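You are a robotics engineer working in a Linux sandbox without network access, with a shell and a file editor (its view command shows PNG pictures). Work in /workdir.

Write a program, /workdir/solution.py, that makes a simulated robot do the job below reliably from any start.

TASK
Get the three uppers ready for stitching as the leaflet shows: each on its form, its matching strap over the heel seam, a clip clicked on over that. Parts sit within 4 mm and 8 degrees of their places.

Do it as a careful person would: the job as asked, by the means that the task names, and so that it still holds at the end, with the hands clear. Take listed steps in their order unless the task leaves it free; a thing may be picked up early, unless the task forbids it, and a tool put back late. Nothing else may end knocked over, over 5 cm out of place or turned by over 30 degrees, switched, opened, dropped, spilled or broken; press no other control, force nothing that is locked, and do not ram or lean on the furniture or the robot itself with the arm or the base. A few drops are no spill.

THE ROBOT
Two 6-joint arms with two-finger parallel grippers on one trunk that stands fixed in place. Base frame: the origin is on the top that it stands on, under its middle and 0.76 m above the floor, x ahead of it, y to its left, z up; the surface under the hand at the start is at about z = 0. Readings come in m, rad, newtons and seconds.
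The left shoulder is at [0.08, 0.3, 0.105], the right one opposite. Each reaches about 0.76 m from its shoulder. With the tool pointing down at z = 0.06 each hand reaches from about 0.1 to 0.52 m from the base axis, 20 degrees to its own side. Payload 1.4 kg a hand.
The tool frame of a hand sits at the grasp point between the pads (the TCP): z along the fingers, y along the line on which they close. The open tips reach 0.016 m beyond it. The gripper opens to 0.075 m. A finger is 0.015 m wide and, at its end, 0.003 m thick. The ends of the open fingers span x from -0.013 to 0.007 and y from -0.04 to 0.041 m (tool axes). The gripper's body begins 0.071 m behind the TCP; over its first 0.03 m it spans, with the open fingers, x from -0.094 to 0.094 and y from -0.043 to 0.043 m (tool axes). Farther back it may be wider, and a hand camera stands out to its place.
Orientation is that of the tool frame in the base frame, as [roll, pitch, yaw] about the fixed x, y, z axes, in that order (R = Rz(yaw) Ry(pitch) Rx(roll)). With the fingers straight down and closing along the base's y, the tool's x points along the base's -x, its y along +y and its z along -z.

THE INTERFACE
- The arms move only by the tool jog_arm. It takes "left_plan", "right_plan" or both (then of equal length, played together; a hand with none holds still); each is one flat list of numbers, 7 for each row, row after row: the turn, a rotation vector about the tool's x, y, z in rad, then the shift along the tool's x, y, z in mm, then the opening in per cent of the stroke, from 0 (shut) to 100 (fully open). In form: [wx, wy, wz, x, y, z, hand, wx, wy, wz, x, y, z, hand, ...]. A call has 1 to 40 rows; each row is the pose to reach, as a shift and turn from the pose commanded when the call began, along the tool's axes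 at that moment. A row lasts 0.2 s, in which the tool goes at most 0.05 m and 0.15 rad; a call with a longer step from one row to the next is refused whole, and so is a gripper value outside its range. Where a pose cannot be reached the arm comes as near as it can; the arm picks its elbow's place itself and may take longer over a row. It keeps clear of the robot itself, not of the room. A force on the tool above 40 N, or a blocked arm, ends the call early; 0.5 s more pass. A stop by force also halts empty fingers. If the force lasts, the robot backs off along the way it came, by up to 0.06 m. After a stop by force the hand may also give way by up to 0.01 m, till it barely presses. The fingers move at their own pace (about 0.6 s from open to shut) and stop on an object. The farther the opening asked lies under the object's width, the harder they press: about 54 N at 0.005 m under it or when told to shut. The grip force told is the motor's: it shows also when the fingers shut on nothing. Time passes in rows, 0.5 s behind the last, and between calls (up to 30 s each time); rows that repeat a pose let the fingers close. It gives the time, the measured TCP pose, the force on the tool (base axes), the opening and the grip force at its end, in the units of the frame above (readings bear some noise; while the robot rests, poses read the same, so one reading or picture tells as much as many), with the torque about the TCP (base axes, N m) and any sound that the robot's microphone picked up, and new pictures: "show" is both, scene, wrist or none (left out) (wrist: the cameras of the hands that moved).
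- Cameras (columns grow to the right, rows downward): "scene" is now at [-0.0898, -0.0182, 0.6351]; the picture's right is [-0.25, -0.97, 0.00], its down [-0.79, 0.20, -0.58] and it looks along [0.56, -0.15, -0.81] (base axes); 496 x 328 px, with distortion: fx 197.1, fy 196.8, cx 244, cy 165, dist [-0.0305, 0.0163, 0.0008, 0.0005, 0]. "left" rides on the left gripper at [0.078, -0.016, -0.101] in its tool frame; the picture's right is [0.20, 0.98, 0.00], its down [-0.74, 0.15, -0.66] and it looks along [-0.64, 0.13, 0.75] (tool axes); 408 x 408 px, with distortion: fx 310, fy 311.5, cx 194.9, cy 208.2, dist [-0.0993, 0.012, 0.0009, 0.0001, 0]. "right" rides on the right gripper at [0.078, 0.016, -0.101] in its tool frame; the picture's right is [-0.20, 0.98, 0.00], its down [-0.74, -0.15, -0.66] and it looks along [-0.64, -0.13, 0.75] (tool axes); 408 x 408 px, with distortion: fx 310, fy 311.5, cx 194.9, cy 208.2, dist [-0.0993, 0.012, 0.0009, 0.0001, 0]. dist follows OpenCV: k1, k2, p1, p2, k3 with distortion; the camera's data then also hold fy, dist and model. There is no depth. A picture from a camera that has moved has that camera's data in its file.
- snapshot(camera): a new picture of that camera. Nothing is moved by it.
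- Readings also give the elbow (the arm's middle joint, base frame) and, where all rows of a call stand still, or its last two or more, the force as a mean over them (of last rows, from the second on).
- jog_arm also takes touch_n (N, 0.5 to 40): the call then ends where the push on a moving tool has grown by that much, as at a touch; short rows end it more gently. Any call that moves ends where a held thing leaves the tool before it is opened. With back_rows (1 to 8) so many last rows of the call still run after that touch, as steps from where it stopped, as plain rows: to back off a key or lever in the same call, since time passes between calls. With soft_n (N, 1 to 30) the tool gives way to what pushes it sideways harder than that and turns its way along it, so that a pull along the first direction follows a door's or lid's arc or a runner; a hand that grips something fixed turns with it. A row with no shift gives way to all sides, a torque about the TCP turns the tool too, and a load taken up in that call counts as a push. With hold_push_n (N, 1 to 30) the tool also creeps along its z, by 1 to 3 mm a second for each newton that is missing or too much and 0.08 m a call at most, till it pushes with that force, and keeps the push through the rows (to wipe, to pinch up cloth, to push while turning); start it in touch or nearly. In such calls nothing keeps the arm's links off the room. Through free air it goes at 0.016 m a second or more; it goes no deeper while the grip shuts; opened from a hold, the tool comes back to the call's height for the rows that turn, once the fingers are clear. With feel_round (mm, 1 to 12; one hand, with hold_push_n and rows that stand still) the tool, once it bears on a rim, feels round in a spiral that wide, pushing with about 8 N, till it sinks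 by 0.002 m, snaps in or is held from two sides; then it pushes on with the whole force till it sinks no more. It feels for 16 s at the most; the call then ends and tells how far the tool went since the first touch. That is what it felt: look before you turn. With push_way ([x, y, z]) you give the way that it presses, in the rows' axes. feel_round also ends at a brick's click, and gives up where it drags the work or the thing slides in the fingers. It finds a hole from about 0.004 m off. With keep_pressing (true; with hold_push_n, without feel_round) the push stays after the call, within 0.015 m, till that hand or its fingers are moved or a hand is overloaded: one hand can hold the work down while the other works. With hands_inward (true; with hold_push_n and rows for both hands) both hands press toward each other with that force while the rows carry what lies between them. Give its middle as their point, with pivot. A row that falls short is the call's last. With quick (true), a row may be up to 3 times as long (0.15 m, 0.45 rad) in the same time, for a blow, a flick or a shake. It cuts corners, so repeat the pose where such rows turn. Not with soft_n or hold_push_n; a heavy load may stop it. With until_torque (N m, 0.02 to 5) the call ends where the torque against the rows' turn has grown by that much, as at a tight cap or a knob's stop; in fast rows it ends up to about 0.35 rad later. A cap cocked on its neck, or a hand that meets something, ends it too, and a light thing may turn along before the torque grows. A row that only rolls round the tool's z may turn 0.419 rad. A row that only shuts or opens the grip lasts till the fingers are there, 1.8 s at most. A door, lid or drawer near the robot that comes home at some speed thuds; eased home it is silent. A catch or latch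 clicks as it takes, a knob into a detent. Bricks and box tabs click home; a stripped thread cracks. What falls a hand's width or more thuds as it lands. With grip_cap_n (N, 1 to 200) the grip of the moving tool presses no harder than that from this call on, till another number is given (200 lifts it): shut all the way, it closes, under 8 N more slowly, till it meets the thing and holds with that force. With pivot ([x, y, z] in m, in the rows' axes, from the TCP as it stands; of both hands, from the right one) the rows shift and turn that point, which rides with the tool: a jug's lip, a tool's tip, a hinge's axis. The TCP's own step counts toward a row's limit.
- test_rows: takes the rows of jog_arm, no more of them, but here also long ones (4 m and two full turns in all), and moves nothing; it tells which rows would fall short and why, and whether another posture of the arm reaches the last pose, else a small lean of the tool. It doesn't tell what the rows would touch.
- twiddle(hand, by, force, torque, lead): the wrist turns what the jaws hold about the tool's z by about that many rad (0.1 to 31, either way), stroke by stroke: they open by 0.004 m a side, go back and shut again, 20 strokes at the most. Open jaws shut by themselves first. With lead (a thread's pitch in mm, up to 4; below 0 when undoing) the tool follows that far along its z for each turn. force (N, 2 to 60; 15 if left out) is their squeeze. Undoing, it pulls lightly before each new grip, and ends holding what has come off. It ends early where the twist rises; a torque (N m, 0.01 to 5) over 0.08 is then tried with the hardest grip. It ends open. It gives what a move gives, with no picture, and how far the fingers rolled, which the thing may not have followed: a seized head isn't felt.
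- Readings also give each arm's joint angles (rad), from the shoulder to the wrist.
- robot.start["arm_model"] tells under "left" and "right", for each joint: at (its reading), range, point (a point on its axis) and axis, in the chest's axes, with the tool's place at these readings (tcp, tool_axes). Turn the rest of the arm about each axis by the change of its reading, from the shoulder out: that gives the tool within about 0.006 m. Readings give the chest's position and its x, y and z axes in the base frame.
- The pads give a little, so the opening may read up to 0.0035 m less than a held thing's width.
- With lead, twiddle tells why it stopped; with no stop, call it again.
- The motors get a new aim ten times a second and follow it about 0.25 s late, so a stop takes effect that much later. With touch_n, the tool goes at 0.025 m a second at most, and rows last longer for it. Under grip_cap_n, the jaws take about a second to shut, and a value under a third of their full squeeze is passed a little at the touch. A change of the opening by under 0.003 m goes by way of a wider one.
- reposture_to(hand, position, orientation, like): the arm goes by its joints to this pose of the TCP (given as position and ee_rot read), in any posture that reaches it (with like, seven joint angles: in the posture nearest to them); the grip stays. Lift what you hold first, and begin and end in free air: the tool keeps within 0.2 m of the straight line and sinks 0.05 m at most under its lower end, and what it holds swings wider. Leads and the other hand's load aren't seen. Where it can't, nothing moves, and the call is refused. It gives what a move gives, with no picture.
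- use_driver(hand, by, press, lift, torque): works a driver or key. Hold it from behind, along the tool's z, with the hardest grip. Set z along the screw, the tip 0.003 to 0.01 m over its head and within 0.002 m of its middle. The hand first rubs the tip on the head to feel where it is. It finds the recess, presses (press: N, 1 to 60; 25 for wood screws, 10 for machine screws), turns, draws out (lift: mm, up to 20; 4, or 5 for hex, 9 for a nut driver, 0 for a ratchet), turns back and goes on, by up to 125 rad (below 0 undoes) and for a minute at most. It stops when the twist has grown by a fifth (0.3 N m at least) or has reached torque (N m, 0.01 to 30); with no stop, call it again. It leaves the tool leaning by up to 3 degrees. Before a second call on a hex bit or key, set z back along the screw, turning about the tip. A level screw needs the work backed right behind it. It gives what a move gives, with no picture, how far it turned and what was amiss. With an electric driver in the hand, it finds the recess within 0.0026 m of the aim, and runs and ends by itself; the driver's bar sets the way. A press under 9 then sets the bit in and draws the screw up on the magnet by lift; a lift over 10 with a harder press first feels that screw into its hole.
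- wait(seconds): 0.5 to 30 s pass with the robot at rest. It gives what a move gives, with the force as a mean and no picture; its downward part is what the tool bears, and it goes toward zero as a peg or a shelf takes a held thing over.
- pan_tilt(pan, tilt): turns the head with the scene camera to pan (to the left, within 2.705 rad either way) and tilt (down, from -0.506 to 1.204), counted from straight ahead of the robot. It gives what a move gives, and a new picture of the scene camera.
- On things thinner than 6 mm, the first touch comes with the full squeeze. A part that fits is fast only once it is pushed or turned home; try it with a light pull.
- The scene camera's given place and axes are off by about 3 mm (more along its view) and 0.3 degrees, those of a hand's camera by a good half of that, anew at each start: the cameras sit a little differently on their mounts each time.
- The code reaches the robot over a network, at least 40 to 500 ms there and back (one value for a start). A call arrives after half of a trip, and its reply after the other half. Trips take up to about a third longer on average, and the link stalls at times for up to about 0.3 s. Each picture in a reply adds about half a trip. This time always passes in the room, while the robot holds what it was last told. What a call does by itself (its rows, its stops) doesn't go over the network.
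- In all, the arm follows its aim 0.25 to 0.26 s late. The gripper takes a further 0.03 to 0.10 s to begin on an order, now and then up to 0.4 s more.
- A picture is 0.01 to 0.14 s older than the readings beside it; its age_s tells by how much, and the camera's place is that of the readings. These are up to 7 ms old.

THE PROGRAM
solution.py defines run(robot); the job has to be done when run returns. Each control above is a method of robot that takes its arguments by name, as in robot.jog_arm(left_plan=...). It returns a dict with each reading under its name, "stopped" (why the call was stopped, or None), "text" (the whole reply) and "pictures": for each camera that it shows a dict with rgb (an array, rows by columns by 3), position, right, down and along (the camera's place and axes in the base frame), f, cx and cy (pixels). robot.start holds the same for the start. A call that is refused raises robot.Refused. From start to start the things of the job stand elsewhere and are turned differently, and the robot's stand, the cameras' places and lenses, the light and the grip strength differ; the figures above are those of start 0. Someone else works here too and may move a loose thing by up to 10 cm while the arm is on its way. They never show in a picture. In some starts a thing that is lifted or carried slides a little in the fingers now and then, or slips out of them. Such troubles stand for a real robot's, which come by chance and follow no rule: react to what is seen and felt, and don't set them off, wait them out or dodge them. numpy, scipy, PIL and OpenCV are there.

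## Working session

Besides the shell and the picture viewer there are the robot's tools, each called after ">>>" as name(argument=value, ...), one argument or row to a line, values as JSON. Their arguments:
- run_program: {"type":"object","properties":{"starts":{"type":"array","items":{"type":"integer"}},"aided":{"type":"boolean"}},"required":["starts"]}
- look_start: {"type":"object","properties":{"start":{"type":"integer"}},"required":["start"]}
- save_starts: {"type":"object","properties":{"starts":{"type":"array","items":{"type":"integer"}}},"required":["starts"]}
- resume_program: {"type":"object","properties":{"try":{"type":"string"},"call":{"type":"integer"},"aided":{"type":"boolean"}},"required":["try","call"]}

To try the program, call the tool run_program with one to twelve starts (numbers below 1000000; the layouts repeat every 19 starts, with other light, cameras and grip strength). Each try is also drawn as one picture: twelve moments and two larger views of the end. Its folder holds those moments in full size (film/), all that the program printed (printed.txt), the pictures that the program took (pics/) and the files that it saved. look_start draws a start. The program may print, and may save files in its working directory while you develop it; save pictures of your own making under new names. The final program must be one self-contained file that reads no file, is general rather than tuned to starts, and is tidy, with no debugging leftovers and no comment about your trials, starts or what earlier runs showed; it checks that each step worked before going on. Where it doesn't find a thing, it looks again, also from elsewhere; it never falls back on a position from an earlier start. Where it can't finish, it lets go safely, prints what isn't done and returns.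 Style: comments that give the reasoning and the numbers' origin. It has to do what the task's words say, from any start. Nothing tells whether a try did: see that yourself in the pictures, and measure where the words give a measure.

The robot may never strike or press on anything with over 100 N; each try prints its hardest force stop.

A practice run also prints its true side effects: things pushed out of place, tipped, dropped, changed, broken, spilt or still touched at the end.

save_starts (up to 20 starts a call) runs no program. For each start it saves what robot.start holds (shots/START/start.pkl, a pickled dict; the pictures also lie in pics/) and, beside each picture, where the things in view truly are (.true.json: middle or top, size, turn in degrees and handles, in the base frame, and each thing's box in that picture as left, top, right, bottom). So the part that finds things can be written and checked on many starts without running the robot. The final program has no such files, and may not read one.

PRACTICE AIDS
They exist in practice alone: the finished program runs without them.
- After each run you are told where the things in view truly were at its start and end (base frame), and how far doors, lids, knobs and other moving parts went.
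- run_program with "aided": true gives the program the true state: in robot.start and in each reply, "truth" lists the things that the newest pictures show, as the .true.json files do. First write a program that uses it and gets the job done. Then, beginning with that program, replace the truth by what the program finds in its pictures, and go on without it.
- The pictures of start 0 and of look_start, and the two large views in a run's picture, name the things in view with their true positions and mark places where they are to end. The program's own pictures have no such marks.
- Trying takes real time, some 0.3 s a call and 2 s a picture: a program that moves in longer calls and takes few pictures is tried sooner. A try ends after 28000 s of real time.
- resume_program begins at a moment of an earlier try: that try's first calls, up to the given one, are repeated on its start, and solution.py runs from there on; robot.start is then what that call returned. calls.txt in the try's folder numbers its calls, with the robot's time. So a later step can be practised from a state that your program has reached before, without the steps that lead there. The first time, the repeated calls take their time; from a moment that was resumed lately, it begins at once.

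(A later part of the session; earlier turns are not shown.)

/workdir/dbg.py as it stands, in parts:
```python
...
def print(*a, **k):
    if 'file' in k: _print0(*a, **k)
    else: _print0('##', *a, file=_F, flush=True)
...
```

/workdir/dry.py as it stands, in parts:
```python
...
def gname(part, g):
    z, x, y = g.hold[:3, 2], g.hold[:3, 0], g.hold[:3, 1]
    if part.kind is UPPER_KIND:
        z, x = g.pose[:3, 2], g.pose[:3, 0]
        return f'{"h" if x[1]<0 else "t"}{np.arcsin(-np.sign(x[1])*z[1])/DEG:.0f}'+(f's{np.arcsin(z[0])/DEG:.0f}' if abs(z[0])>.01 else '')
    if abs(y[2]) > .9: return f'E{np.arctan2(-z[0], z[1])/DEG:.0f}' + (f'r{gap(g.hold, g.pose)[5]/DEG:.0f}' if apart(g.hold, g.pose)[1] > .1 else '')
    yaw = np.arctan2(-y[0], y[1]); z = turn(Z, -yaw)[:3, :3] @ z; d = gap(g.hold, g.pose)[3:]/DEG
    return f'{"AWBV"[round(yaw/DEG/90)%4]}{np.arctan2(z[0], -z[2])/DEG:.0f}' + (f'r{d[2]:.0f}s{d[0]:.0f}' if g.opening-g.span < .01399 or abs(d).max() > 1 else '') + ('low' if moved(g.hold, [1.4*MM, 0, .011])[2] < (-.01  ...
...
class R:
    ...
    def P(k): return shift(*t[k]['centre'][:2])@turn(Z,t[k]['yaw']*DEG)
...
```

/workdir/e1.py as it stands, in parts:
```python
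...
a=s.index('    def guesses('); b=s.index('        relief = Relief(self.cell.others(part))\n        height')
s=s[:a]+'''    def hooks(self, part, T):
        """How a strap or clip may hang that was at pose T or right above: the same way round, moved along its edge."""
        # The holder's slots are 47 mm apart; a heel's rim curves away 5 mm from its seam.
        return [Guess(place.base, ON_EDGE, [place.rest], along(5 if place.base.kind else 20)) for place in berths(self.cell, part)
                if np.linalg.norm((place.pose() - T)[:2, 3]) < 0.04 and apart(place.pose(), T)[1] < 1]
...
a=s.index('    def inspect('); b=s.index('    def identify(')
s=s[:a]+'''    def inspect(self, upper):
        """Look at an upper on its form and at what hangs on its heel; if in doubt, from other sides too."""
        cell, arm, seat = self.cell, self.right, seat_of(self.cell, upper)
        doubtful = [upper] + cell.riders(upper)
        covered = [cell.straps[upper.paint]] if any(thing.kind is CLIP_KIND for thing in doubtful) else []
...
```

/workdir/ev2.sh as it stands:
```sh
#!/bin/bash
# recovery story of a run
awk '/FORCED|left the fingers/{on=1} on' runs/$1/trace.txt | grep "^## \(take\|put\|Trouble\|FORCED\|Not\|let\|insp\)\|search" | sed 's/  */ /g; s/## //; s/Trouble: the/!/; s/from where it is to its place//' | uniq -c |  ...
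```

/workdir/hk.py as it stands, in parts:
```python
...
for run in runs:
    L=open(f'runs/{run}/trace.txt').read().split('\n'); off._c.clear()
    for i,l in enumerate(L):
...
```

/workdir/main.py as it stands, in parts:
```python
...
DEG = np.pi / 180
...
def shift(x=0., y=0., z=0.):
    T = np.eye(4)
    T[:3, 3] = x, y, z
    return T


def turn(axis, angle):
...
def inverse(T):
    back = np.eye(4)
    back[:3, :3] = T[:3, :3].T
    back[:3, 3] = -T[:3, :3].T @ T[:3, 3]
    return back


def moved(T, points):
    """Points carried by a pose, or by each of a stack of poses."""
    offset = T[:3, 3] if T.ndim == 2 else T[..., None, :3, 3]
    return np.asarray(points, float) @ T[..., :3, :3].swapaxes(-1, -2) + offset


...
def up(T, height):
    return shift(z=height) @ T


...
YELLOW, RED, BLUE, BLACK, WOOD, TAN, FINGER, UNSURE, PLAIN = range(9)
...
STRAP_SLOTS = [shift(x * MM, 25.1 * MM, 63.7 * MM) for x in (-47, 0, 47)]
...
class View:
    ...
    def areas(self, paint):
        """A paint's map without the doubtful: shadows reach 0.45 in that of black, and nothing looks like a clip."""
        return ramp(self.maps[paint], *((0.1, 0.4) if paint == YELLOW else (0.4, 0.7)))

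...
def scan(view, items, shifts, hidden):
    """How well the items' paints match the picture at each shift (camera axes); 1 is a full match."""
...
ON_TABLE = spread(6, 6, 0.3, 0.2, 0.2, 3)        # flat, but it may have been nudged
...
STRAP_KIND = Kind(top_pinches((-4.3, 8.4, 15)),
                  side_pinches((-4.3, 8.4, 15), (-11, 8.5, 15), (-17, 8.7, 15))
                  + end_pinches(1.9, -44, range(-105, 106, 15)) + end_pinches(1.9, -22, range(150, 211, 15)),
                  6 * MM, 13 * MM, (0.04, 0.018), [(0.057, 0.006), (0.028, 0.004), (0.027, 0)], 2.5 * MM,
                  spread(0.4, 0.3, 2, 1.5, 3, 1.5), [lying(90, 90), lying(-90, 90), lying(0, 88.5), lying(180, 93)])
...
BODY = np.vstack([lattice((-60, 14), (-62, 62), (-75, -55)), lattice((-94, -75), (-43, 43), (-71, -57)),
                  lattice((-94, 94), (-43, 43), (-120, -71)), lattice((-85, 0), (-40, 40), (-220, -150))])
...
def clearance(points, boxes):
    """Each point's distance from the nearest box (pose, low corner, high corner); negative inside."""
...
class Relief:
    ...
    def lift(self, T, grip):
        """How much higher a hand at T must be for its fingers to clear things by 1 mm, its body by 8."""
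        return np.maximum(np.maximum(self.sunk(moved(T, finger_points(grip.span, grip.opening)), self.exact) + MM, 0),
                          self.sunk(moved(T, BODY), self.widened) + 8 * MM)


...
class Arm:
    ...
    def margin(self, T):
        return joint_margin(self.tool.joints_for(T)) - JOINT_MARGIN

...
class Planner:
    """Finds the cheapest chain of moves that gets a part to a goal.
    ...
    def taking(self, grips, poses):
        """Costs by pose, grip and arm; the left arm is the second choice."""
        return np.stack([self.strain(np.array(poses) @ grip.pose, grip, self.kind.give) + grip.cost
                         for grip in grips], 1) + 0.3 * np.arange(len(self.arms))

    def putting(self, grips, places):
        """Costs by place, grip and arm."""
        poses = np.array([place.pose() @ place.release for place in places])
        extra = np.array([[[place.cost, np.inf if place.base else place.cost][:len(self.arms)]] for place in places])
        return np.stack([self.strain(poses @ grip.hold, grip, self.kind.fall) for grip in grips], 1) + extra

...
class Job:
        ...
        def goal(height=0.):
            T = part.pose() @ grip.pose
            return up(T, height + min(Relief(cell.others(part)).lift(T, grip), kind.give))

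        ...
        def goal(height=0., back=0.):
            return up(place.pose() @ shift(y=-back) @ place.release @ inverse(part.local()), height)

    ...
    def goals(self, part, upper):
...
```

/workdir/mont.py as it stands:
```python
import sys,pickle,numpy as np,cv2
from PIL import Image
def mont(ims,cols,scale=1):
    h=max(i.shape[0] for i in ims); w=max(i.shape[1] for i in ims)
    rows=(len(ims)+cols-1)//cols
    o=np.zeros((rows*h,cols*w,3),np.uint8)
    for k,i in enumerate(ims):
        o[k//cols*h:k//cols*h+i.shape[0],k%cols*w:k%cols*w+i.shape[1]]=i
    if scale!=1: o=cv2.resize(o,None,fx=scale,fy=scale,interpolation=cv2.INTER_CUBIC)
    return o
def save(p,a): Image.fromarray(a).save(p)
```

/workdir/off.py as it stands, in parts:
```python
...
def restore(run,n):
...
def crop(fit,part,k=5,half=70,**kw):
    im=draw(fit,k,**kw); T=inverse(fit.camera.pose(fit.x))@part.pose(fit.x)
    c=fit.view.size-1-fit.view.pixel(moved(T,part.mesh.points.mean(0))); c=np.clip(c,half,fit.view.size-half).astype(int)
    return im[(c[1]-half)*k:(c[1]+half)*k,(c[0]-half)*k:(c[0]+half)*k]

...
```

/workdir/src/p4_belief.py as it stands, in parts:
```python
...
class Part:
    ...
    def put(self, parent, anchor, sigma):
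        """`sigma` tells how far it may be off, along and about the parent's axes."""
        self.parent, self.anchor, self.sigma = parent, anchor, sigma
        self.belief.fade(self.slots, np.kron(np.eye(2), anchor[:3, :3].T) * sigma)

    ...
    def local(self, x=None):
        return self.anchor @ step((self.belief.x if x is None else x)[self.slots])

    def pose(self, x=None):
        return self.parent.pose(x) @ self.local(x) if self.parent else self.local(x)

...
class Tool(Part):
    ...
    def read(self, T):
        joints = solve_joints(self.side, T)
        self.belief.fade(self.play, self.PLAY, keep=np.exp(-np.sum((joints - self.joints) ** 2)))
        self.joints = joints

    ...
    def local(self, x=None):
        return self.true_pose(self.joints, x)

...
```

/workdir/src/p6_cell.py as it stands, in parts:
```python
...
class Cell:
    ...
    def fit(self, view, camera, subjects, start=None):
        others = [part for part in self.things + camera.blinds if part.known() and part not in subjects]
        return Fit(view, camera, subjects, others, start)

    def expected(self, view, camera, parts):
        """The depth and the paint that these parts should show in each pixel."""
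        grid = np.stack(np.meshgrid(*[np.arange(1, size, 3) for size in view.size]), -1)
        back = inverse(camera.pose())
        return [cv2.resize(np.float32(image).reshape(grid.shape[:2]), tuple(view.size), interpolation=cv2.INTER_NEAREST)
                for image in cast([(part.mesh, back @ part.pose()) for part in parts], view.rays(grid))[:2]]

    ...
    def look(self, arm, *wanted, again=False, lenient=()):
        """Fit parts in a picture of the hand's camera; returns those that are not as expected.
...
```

>>> run_program(
  starts=[49,53],
)

```text
start 49: the program ran to its end; ended at 1336 s after 972 calls; force stops 0; side effects: none; picture: runs/025_start49/film.png
truly, at the start (base frame, m): red moulded upper middle [0.248, -0.675, 0.027], turned -154.0 degrees; red folded strap middle [0.056, -0.664, 0.043], turned -122.0 degrees; black moulded upper middle [0.302, -0.064, 0.028], turned -86.0 degrees; black folded strap middle [0.105, -0.584, 0.043], turned -122.0 degrees; blue moulded upper middle [0.287, 0.077, 0.029], turned 105.0 degrees; blue folded strap middle [0.08, -0.624, 0.043], turned -122.0 degrees; binding clip middle [0.062, -0.558, 0.04], turned -122.0 degrees; binding clip middle [0.038, -0.598, 0.04], turned -122.0 degrees; binding clip middle [0.013, -0.638, 0.04], turned -122.0 degrees; white bow middle [0.4, 0.375, 0.005], turned -82.0 degrees; gel heel pad middle [0.325, 0.37, 0.018], turned -90.0 degrees; leaflet middle [0.546, -0.319, 0.135], turned -93.0 degrees; forefoot cushion middle [0.263, 0.37, 0.017], turned -90.0 degrees; parts rest middle [0.25, 0.412, 0.008], turned -90.0 degrees; right insole middle [0.245, 0.45, 0.017], turned -90.0 degrees; steel shank middle [0.19, 0.37, 0.017],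 turned -90.0 degrees
truly, at the end (base frame, m): red moulded upper middle [0.29, -0.215, 0.039], turned -89.0 degrees; black moulded upper middle [0.294, -0.33, 0.04], turned -90.0 degrees; black folded strap middle [0.176, -0.328, 0.047], turned -92.0 degrees; blue moulded upper middle [0.298, -0.444, 0.041], turned -90.0 degrees; binding clip middle [0.175, -0.217, 0.068], turned 90.0 degrees; binding clip middle [0.176, -0.33, 0.07], turned -92.0 degrees; right insole middle [0.245, 0.45, 0.017], turned -90.0 degrees; gel heel pad middle [0.325, 0.37, 0.018], turned -90.0 degrees; parts rest middle [0.25, 0.412, 0.008], turned -90.0 degrees; forefoot cushion middle [0.263, 0.37, 0.017], turned -90.0 degrees; right cup sole middle [0.25, 0.547, 0.007], turned -88.0 degrees; low heel middle [0.408, 0.547, 0.007], turned -86.0 degrees; white bow middle [0.4, 0.375, 0.005], turned -82.0 degrees; steel shank middle [0.19, 0.37, 0.017], turned -90.0 degrees; strap holder middle [0.06, -0.611, 0.032], turned -122.0 degrees; leaflet middle [0.546, -0.319, 0.135], turned -93.0 degrees
blue upper has left the fingers. | blue upper has left the fingers. | All three uppers are ready for stitching.

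start 53: the program ran to its end; ended at 952 s after 473 calls; force stops 0; side effects: none; picture: runs/025_start53/film.png
truly, at the start (base frame, m): red moulded upper middle [0.348, -0.568, 0.027], turned 160.0 degrees; red folded strap middle [0.165, -0.55, 0.043], turned -80.0 degrees; black moulded upper middle [0.291, 0.025, 0.028], turned -86.0 degrees; black folded strap middle [0.149, -0.457, 0.043], turned -80.0 degrees; blue moulded upper middle [0.322, 0.221, 0.029], turned -86.0 degrees; blue folded strap middle [0.157, -0.503, 0.043], turned -80.0 degrees; binding clip middle [0.1, -0.465, 0.04], turned -80.0 degrees; binding clip middle [0.108, -0.512, 0.04], turned -80.0 degrees; binding clip middle [0.115, -0.558, 0.04], turned -80.0 degrees; leaflet middle [0.592, -0.234, 0.135], turned -90.0 degrees; gel heel pad middle [0.375, 0.47, 0.018], turned -90.0 degrees; white bow middle [0.45, 0.475, 0.005], turned -82.0 degrees; parts rest middle [0.3, 0.512, 0.008], turned -90.0 degrees; right insole middle [0.295, 0.55, 0.017], turned -90.0 degrees; strap holder middle [0.132, -0.508, 0.032], turned -80.0 degrees
truly, at the end (base frame, m): red moulded upper middle [0.34, -0.115, 0.039], turned -89.0 degrees; red folded strap middle [0.226, -0.117, 0.046], turned -89.0 degrees; black moulded upper middle [0.343, -0.229, 0.04], turned -90.0 degrees; black folded strap middle [0.225, -0.228, 0.047], turned -89.0 degrees; blue moulded upper middle [0.347, -0.344, 0.041], turned -90.0 degrees; blue folded strap middle [0.226, -0.341, 0.049], turned -92.0 degrees; binding clip middle [0.225, -0.116, 0.068], turned 89.0 degrees; binding clip middle [0.226, -0.229, 0.07], turned 91.0 degrees; binding clip middle [0.226, -0.344, 0.072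], turned -91.0 degrees; parts rest middle [0.3, 0.512, 0.008], turned -90.0 degrees; strap holder middle [0.132, -0.508, 0.032], turned -81.0 degrees; white bow middle [0.45, 0.475, 0.005], turned -82.0 degrees; leaflet middle [0.592, -0.234, 0.135], turned -90.0 degrees
blue upper has left the fingers. | blue upper has left the fingers. | All three uppers are ready for stitching.
```

```bash
cd /workdir; ./ev2.sh 025_start49 150 | head -70; grep END runs/025_start49/trace.txt; ./ev2.sh 025_start53 150 | head -22
```

```text
! blue upper has left the fingers.
 search23 c67 blue upper True 3s 13/15 7/12 11/15 3/14 4/17 None [292.8 74.9 -0. -0. -0. 106.5] sig 0.3
take blue upper right t8 from None [292.8 74.9 -0. -0. -0. 106.5]
put blue upper on None [305.4 87.7 0. 0. 0. 60. ] tilt 0
let go blue upper off [-0.9 1. 6. 0.5 -0. -0. ]
take blue upper right h8 from None [305.4 87.7 0. 0. 0. 60. ]
put blue upper on board [ 300. -449.7 12. -0. 0.1 -89.9] tilt 0
! blue upper has left the fingers.
 search32 c111 blue upper True 4s 27/28 27/28 7/20 3/14 7/12 None [309. 83.8 -0. -0. -0. 60.9] sig 0.3
take blue upper right h8 from None [309. 83.8 -0. -0. -0. 60.9]
put blue upper on board [ 300. -449.8 12. -0. 0.1 -89.9] tilt 0
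let go blue upper off [ 1.1 1.1 1.7 0.2 -0. 0. ]
inspect blue upper [ 0.8 1.5 0. 0. 0. -0.4]
take red upper right h8 from None [ 247.8 -679.6 -0. -0. 0. -153.9]
put red upper on board [ 293. -219.4 12.1 -0. 0.1 -89.9] tilt 0
let go red upper off [-0. -0.5 1.4 0.1 0.1 0.1]
inspect red upper [-0.7 -0.5 0. 0. 0. 0.3]
 search48 c189 holder True 4s 97/99 97/99 95/125 97/99 96/124 None [ 61.2 -617.2 -0.2 0. -0.1 -121.1] sig 0.3
 search49 c189 red strap True 0s 42/42 holder [ 57.7 -671.3 63.6 0.4 -0.1 -121. ] sig 0.3
 search50 c189 black strap True 0s 53/53 holder [ 107.2 -590.1 63.6 0.1 0.1 -121.3] sig 0.3
 search51 c189 blue strap True 0s 47/47 holder [ 82.4 -630.9 63.6 0.2 0.2 -121.2] sig 0.3
take red strap right A5 from holder [ 57.7 -671.4 63.5 0.4 -0.1 -121. ]
put red strap on red upper [ 177.8 -217.9 66.8 -0. 0.1 -89.5] tilt 0
let go red strap off [ 0.1 0.4 0.8 0.3 0.1 -0.2]
inspect red upper [-0.8 -0.4 0. 0. 0. 0.3] red strap [-1.6 0.3 -0. 0.7 -0. 0.1]
take black strap right A0 from holder [ 107.8 -589.2 63.7 0.1 -0.2 -121.4]
put black strap on holder [ 107.9 -589.2 63.8 0.3 -0.4 -121.3] tilt 0
let go black strap off [-0. -0.3 0.8 0. 0. -0.2]
take black strap right A0 from holder [ 108.3 -588.9 63.8 0.4 -0.4 -121.2]
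put black strap on holder [ 108.3 -589. 63.6 0.3 -0.4 -121.2] tilt 0
let go black strap off [-0.2 -0.6 -0.2 -0. 0.4 0.1]
take black strap right A0 from holder [ 108.8 -589.2 63.8 0.5 -0.4 -121.2]
put black strap on holder [ 108.1 -589.2 63.7 0.4 -0.4 -121.3] tilt 0
let go black strap off [ 0.1 0.3 -0.2 -0.2 -0.1 -0. ]
take black strap right A0 from holder [ 109. -589. 63.8 0.5 -0.4 -121.4]
put black strap on holder [ 108.8 -589.2 63.8 0.4 -0.4 -121.4] tilt 0
let go black strap off [ 0. 0.8 -0.4 -0.1 0.2 0. ]
take black strap right A0 from holder [ 108.7 -589. 63.7 0.5 -0.4 -121.3]
put black strap on holder [ 109.1 -589.3 63.6 0.4 -0.4 -121.4] tilt 0
let go black strap off [-0.6 0.1 0.2 0. 0.1 0.1]
take black strap right A0 from holder [ 108.7 -589.2 63.7 0.5 -0.4 -121.4]
put black strap on holder [ 108.8 -589.3 63.6 0.4 -0.4 -121.4] tilt 0
let go black strap off [-0.3 -0.6 -0.2 -0.1 0.1 0.1]
take black strap right A0 from holder [ 109. -589.3 63.6 0.5 -0.4 -121.4]
put black strap on holder [ 108.4 -589.6 63.4 0.3 -0.4 -121.5] tilt 0
let go black strap off [ 0. -0.2 -0.2 -0.1 0.2 -0.3]
take black strap right A0 from holder [ 108.8 -589.2 63.5 0.5 -0.4 -121.5]
put black strap on holder [ 108.8 -589.3 63.5 0.4 -0.4 -121.4] tilt 0
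let go black strap off [ 0.7 -0. -0.3 -0. -0.1 -0. ]
take black strap right A0 from holder [ 108.1 -589.1 63.8 0.6 -0.4 -121.7]
put black strap on holder [ 108.7 -589.5 63.7 0.4 -0.4 -121.4] tilt 0
let go black strap off [ 0. -0.2 0.7 -0.3 0.1 -0.1]
take black strap right A0 from holder [ 109. -589.2 63.7 0.5 -0.5 -121.3]
put black strap on holder [ 108.7 -589.2 63.5 0.4 -0.4 -121.4] tilt 0
let go black strap off [ 1. -0.1 -0.3 0.1 0. -0.1]
take black strap right A0 from holder [ 108.9 -589.1 63.7 0.5 -0.5 -121.4]
put black strap on holder [ 108.7 -588.7 63.4 0.4 -0.4 -121.4] tilt 0
let go black strap off [ 0. 0.2 0.1 0.2 -0.1 -0.2]
take black strap right A0 from holder [ 108.9 -589.2 63.4 0.5 -0.4 -121.4]
put black strap on holder [ 108.9 -589.4 63.4 0.4 -0.4 -121.4] tilt 0
let go black strap off [-0.4 0.4 -0. 0. 0.1 0.1]
take black strap right A0 from holder [ 109. -589.3 63.5 0.5 -0.5 -121.4]
put black strap on black upper [ 178.3 -333.2 68.3 -0.1 0.1 -90. ] tilt 0
let go black strap off [-0.4 -0.1 -0.1 0.1 -0.1 0.1]
inspect black upper [ 0.4 0.6 0. 0. 0. -0.2] black strap [-1.9 -0. -0. -0. 0.1 -0.2]
take blue strap right A0 from holder [ 84.3 -629.7 63.3 0.1 0.2 -122.2]
put blue strap on blue upper [ 180.1 -448.3 69.8 -0.1 0.1 -90.2] tilt 0
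let go blue strap off [ 0.3 0.4 1. 0. -0.1 0.2]
inspect blue upper [ 1. 1.2 0. 0. 0. -0.4] blue strap [-1.2 0.4 -0. 0.5 0. 0.3]
take clip right A0 from holder [ 65.5 -562.3 39.2 0.5 -2. -119.8]
END board [ 296.7 -332.4   -0.1] -89.8 None
END holder [  63.3 -615.8    0. ] -121.6 None
END red upper [ 292.7 -218.8   12.1] -89.3 board
END black upper [ 296.4 -334.5   12. ] -90.0 board
END blue upper [ 301.7 -450.1   12. ] -90.4 board
END red strap [ 178.4 -217.    66.6] -90.0 red upper
END black strap [ 178.  -330.8   67.9] -91.1 black upper
END blue strap [ 180.6 -445.5   69.7] -91.3 blue upper
END clip [ 178.2 -218.1   69.5] 90.7 red upper
END clip [ 176.9 -332.7   71.8] -91.9 black upper
END clip [ 180.5 -447.8   71.3] -92.3 blue upper
! blue upper has left the fingers.
 search24 c71 blue upper False 2s 27/28 26/28
 search25 c73 blue upper True 5s 64/66 64/66 64/66 None [306.8 242.9 -0. -0.1 0.1 -77.7] sig 0.3
take blue upper right h22s-14 from None [306.8 242.9 -0. -0.1 0.1 -77.7]
put blue upper on board [ 345.7 -347.5 11.8 0. 0.1 -90. ] tilt 0
! blue upper has left the fingers.
 search30 c95 blue upper False 4s 26/28 25/27 26/28
 search31 c97 blue upper False 4s 55/57 54/56 54/56
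 search32 c101 blue upper False 4s 23/25 22/24 23/25
 search33 c104 blue upper False 3s
 search36 c108 blue upper False 12s 40/113 38/116 29/123 26/168 30/120 22/139 41/139 41/143 16/142 29/126
 search38 c110 blue upper True 14s 73/216 51/200 235/239 67/216 234/239 236/240 77/201 235/239 235/239 71/207 None [278.3 246.6 0. -0.1 -0.1 -58. ] si
 search40 c112 blue upper True 11s 299/331 299/330 295/328 74/253 80/252 279/331 285/331 281/330 284/330 293/331 None [281. 246.9 0.1 0. -0.1 -57.6] s
take blue upper right h22s-14 from None [281. 246.9 0.1 0. -0.1 -57.6]
put blue upper on board [ 345.4 -348.1 11.8 0. 0.1 -90. ] tilt 0
let go blue upper off [-0.7 0.9 1.9 0.3 -0.1 0.2]
inspect blue upper [-0.7 -0. 0. 0. 0. -0.2]
take red upper right h8 from None [ 346.1 -567.4 0. 0. 0.1 158.3]
put red upper on board [ 339.4 -117.7 12.2 0. 0.1 -90. ] tilt 0
let go red upper off [ 0.1 0.4 0.3 -0. 0.2 -0.1]
inspect red upper [-1. -0.2 0. 0. 0. 0. ]
 search56 c181 holder True 4s 96/102 95/102 128/194 77/132 93/102 None [ 130.8 -511.7 -0.1 0.1 0. -80.5] sig 0.3
```

```bash
cd /workdir && python3 -c "
from PIL import Image
im=Image.open('runs/025_start49/film.png'); im.crop((0,600,1280,1000)).save('v/a.png')"
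```

```text
(no output)
```

View /workdir/v/a.png

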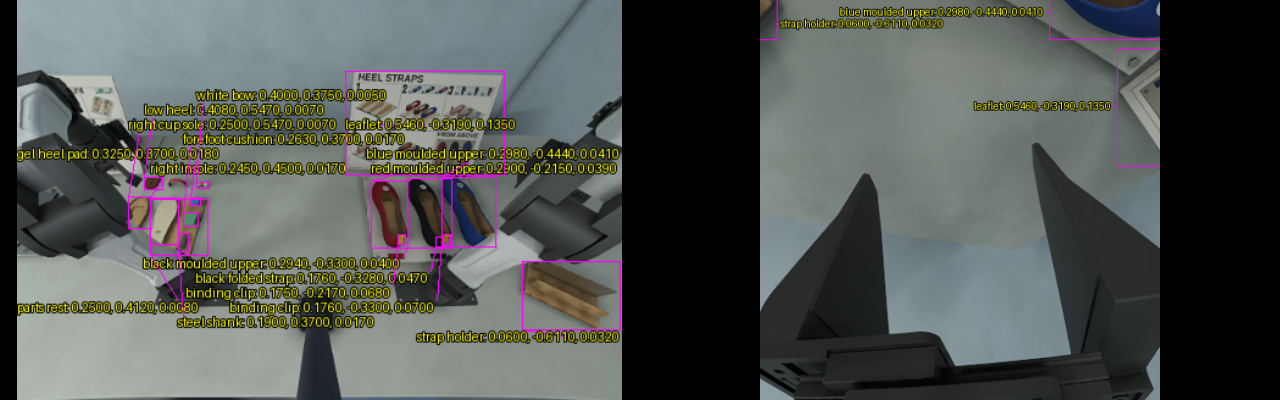

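```bash
cd /workdir && grep -n "take black strap" -A22 runs/025_start49/trace.txt | grep "fit\|hold" | head -4; cat > t.py <<'E'
from off import *
from dry import gname
import re
run='025_start49'
L=open(f'runs/{run}/trace.txt').read().split('\n'); i=[j for j,l in enumerate(L) if l.startswith('## put black strap')][0]
n=[int(l.split()[0][3:]) for l in L[:i] if l.startswith('  fit')][-1]
cell,view,cam,subs=restore(run,n); arm=cell.arms['right']; part=arm.held; cell.look(arm,part,again=True)
job=Job.__new__(Job); job.cell=cell; goal=job.goals(part,cell.uppers[BLACK])[0]; P=Planner(cell,part)
for g in STRAP_KIND.grips+[None]:
    g=g or STRAP_KIND.grips[12]._replace(hold=inverse(part.local()))
    T=goal.pose()@g.hold; c=P.putting([g],[goal])[0,0,0]
    m=min(arm.margin(T),arm.margin(up(T,.027)))
    if m>-.05 and T[2,2]<-.3: print(gname(part,g),round(c,2),'take',round(P.taking([g],[cell.holder.pose()@STRAP_SLOTS[0]])[0,0,0],2),'margin',round(m,3),'lift',round(P.relief.lift(T,g)*1e3,1),'room',round(clearance(moved(T,BODY[::3]),P.fixtures).min()*1e3,1),round(clearance(moved(T,BODY),P.fixtures).min()*1e3,1))
ims=[]
for n in (24,30,31):
    cell,view,cam,subs=restore('025_start53',n); part=cell.uppers[BLUE]; part.put(None,shift(*((.307,.243) if n==24 else (.281,.247)))@turn(Z,(-77.7 if n==24 else -57.6)*DEG),ON_TABLE)
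    hidden=cell.expected(view,cam,cam.blinds)[1]==FINGER; f=cell.fit(view,cam,[part])
    print(n,f.matched[part],scan(view,[(part.mesh,inverse(cam.pose(f.x))@part.pose(f.x))],np.zeros((1,3)),hidden))
    im=view.rgb.astype(np.uint8).copy(); im[hidden]=im[hidden]*.7+[70,0,0]; ims.append(np.vstack([im,np.dstack([255*view.areas(BLUE)]*3).astype(np.uint8)]))
Image.fromarray(np.hstack(ims)).save('v/a.png')
E
python3 t.py
```

```text
283:## take black strap right A0 from holder [ 107.8 -589.2   63.7    0.1   -0.2 -121.4]
285-  fit59 c237 holder:170/173 black strap:42/42 blue strap:36/39 clip:44/44 clip:17/22 clip:0/0 board:0/0 fingers:66/66 cam [ 0.3 -0.1 -0.2 -0.1 -0.1 -0.1]
288-  fit60 c240 holder:181/187 black strap:49/49 blue strap:42/43 clip:48/48 clip:16/21 clip:0/0 board:0/0 fingers:59/59 cam [-0.  -0.   0.1  0.  -0.  -0. ]
299-  fit61 c251 black strap:62/62 board:0/0 cam [-0. -0. -0. -0.  0.  0.]
A-55 inf take inf margin -0.046 lift 53.1 room 25.8 17.7
A-50 inf take inf margin -0.024 lift 43.3 room 22.6 12.6
A-45 inf take inf margin -0.003 lift 33.3 room 19.6 11.0
A-40 inf take inf margin 0.019 lift 23.2 room 17.4 6.0
A-35 1.49 take inf margin 0.039 lift 12.9 room 12.2 0.7
A-30 1.37 take inf margin 0.059 lift 8.1 room 5.3 -4.7
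A-25 inf take inf margin 0.078 lift 6.8 room -1.9 -8.5
A-20 inf take inf margin 0.096 lift 5.5 room -0.8 -8.5
A-15 1.17 take 0.94 margin 0.112 lift 4.2 room 0.4 -8.5
A-10 1.13 take 0.38 margin 0.126 lift 2.9 room 0.0 -8.5
A-5 inf take 0.16 margin 0.138 lift 1.7 room -1.3 -8.5
A0 1.02 take 0.07 margin 0.146 lift 0.7 room 0.1 -8.5
A5 inf take 0.03 margin 0.148 lift 0.0 room -1.3 -8.5
A10 inf take 0.0 margin 0.144 lift 0.0 room -3.4 -8.5
A15 inf take 0.03 margin 0.132 lift 0.0 room -6.1 -8.5
A20 inf take 0.07 margin 0.11 lift 0.0 room -8.5 -8.5
A25 inf take 0.13 margin 0.078 lift 0.0 room -8.5 -8.5
A30 inf take 0.23 margin 0.037 lift 0.0 room -8.5 -8.5
A35 inf take 0.32 margin -0.012 lift 0.0 room -8.5 -8.5
B-60 inf take inf margin 0.043 lift 61.2 room 10.5 -8.6
B-55 inf take inf margin 0.051 lift 51.7 room 10.5 -8.6
B-50 inf take inf margin 0.058 lift 41.9 room 10.5 -8.6
B-45 inf take inf margin 0.065 lift 31.9 room 10.5 -8.6
B-40 inf take 3.27 margin 0.071 lift 21.8 room 10.5 -8.6
B-35 1.22 take 4.27 margin 0.078 lift 11.6 room 10.5 -8.6
B-30 0.96 take inf margin 0.085 lift 8.0 room 10.5 -8.6
B-25 0.81 take inf margin 0.091 lift 6.7 room 10.5 -8.6
B-20 0.7 take inf margin 0.097 lift 5.4 room 10.5 -8.6
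B-15 0.63 take inf margin 0.101 lift 4.1 room 10.6 -8.5
B-10 0.57 take inf margin 0.103 lift 2.8 room 10.5 -8.5
B-5 0.52 take inf margin 0.1 lift 1.5 room 10.5 -8.5
B0 0.48 take inf margin 0.092 lift 0.3 room 10.5 -8.5
B5 0.54 take inf margin 0.076 lift 0.0 room 10.5 -8.5
B10 0.69 take inf margin 0.053 lift 0.0 room 10.5 -8.5
B15 0.94 take inf margin 0.023 lift 0.0 room 11.4 -8.5
B20 inf take inf margin -0.013 lift 0.0 room 15.0 -8.5
B-70 inf take inf margin 0.023 lift 77.2 room 10.5 -8.7
W-30 inf take inf margin -0.021 lift 12.2 room 39.9 34.5
W-25 1.23 take inf margin 0.015 lift 12.0 room 31.1 27.9
W-20 0.88 take inf margin 0.052 lift 11.7 room 22.3 22.3
W-15 0.88 take inf margin 0.089 lift 11.4 room 13.8 13.8
W-10 1.11 take inf margin 0.125 lift 11.0 room 6.8 6.8
W-5 1.37 take inf margin 0.16 lift 10.6 room 1.8 1.8
W0 inf take inf margin 0.194 lift 10.3 room -3.9 -3.9
W5 inf take inf margin 0.227 lift 10.2 room -5.3 -12.2
W10 inf take inf margin 0.258 lift 10.6 room -5.3 -21.1
W15 inf take inf margin 0.286 lift 10.7 room -6.9 -30.6
W20 inf take inf margin 0.312 lift 10.8 room -17.4 -40.4
W25 inf take inf margin 0.333 lift 10.9 room -28.4 -50.2
W30 inf take inf margin 0.35 lift 10.9 room -39.8 -50.2
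W35 inf take inf margin 0.357 lift 12.3 room -41.5 -50.2
W40 inf take inf margin 0.327 lift 12.5 room -48.6 -50.2
W45 inf take inf margin 0.254 lift 12.5 room -50.2 -50.2
W50 inf take inf margin 0.223 lift 12.5 room -50.2 -50.2
W55 inf take inf margin 0.009 lift 12.4 room -50.2 -50.2
V-25 inf take inf margin -0.047 lift 10.9 room -50.2 -50.2
A0r0s2 inf take 0.07 margin 0.155 lift 0.0 room -1.0 -10.1
24 26 [0.]
30 26 [0.]
31 55 [0.]
```

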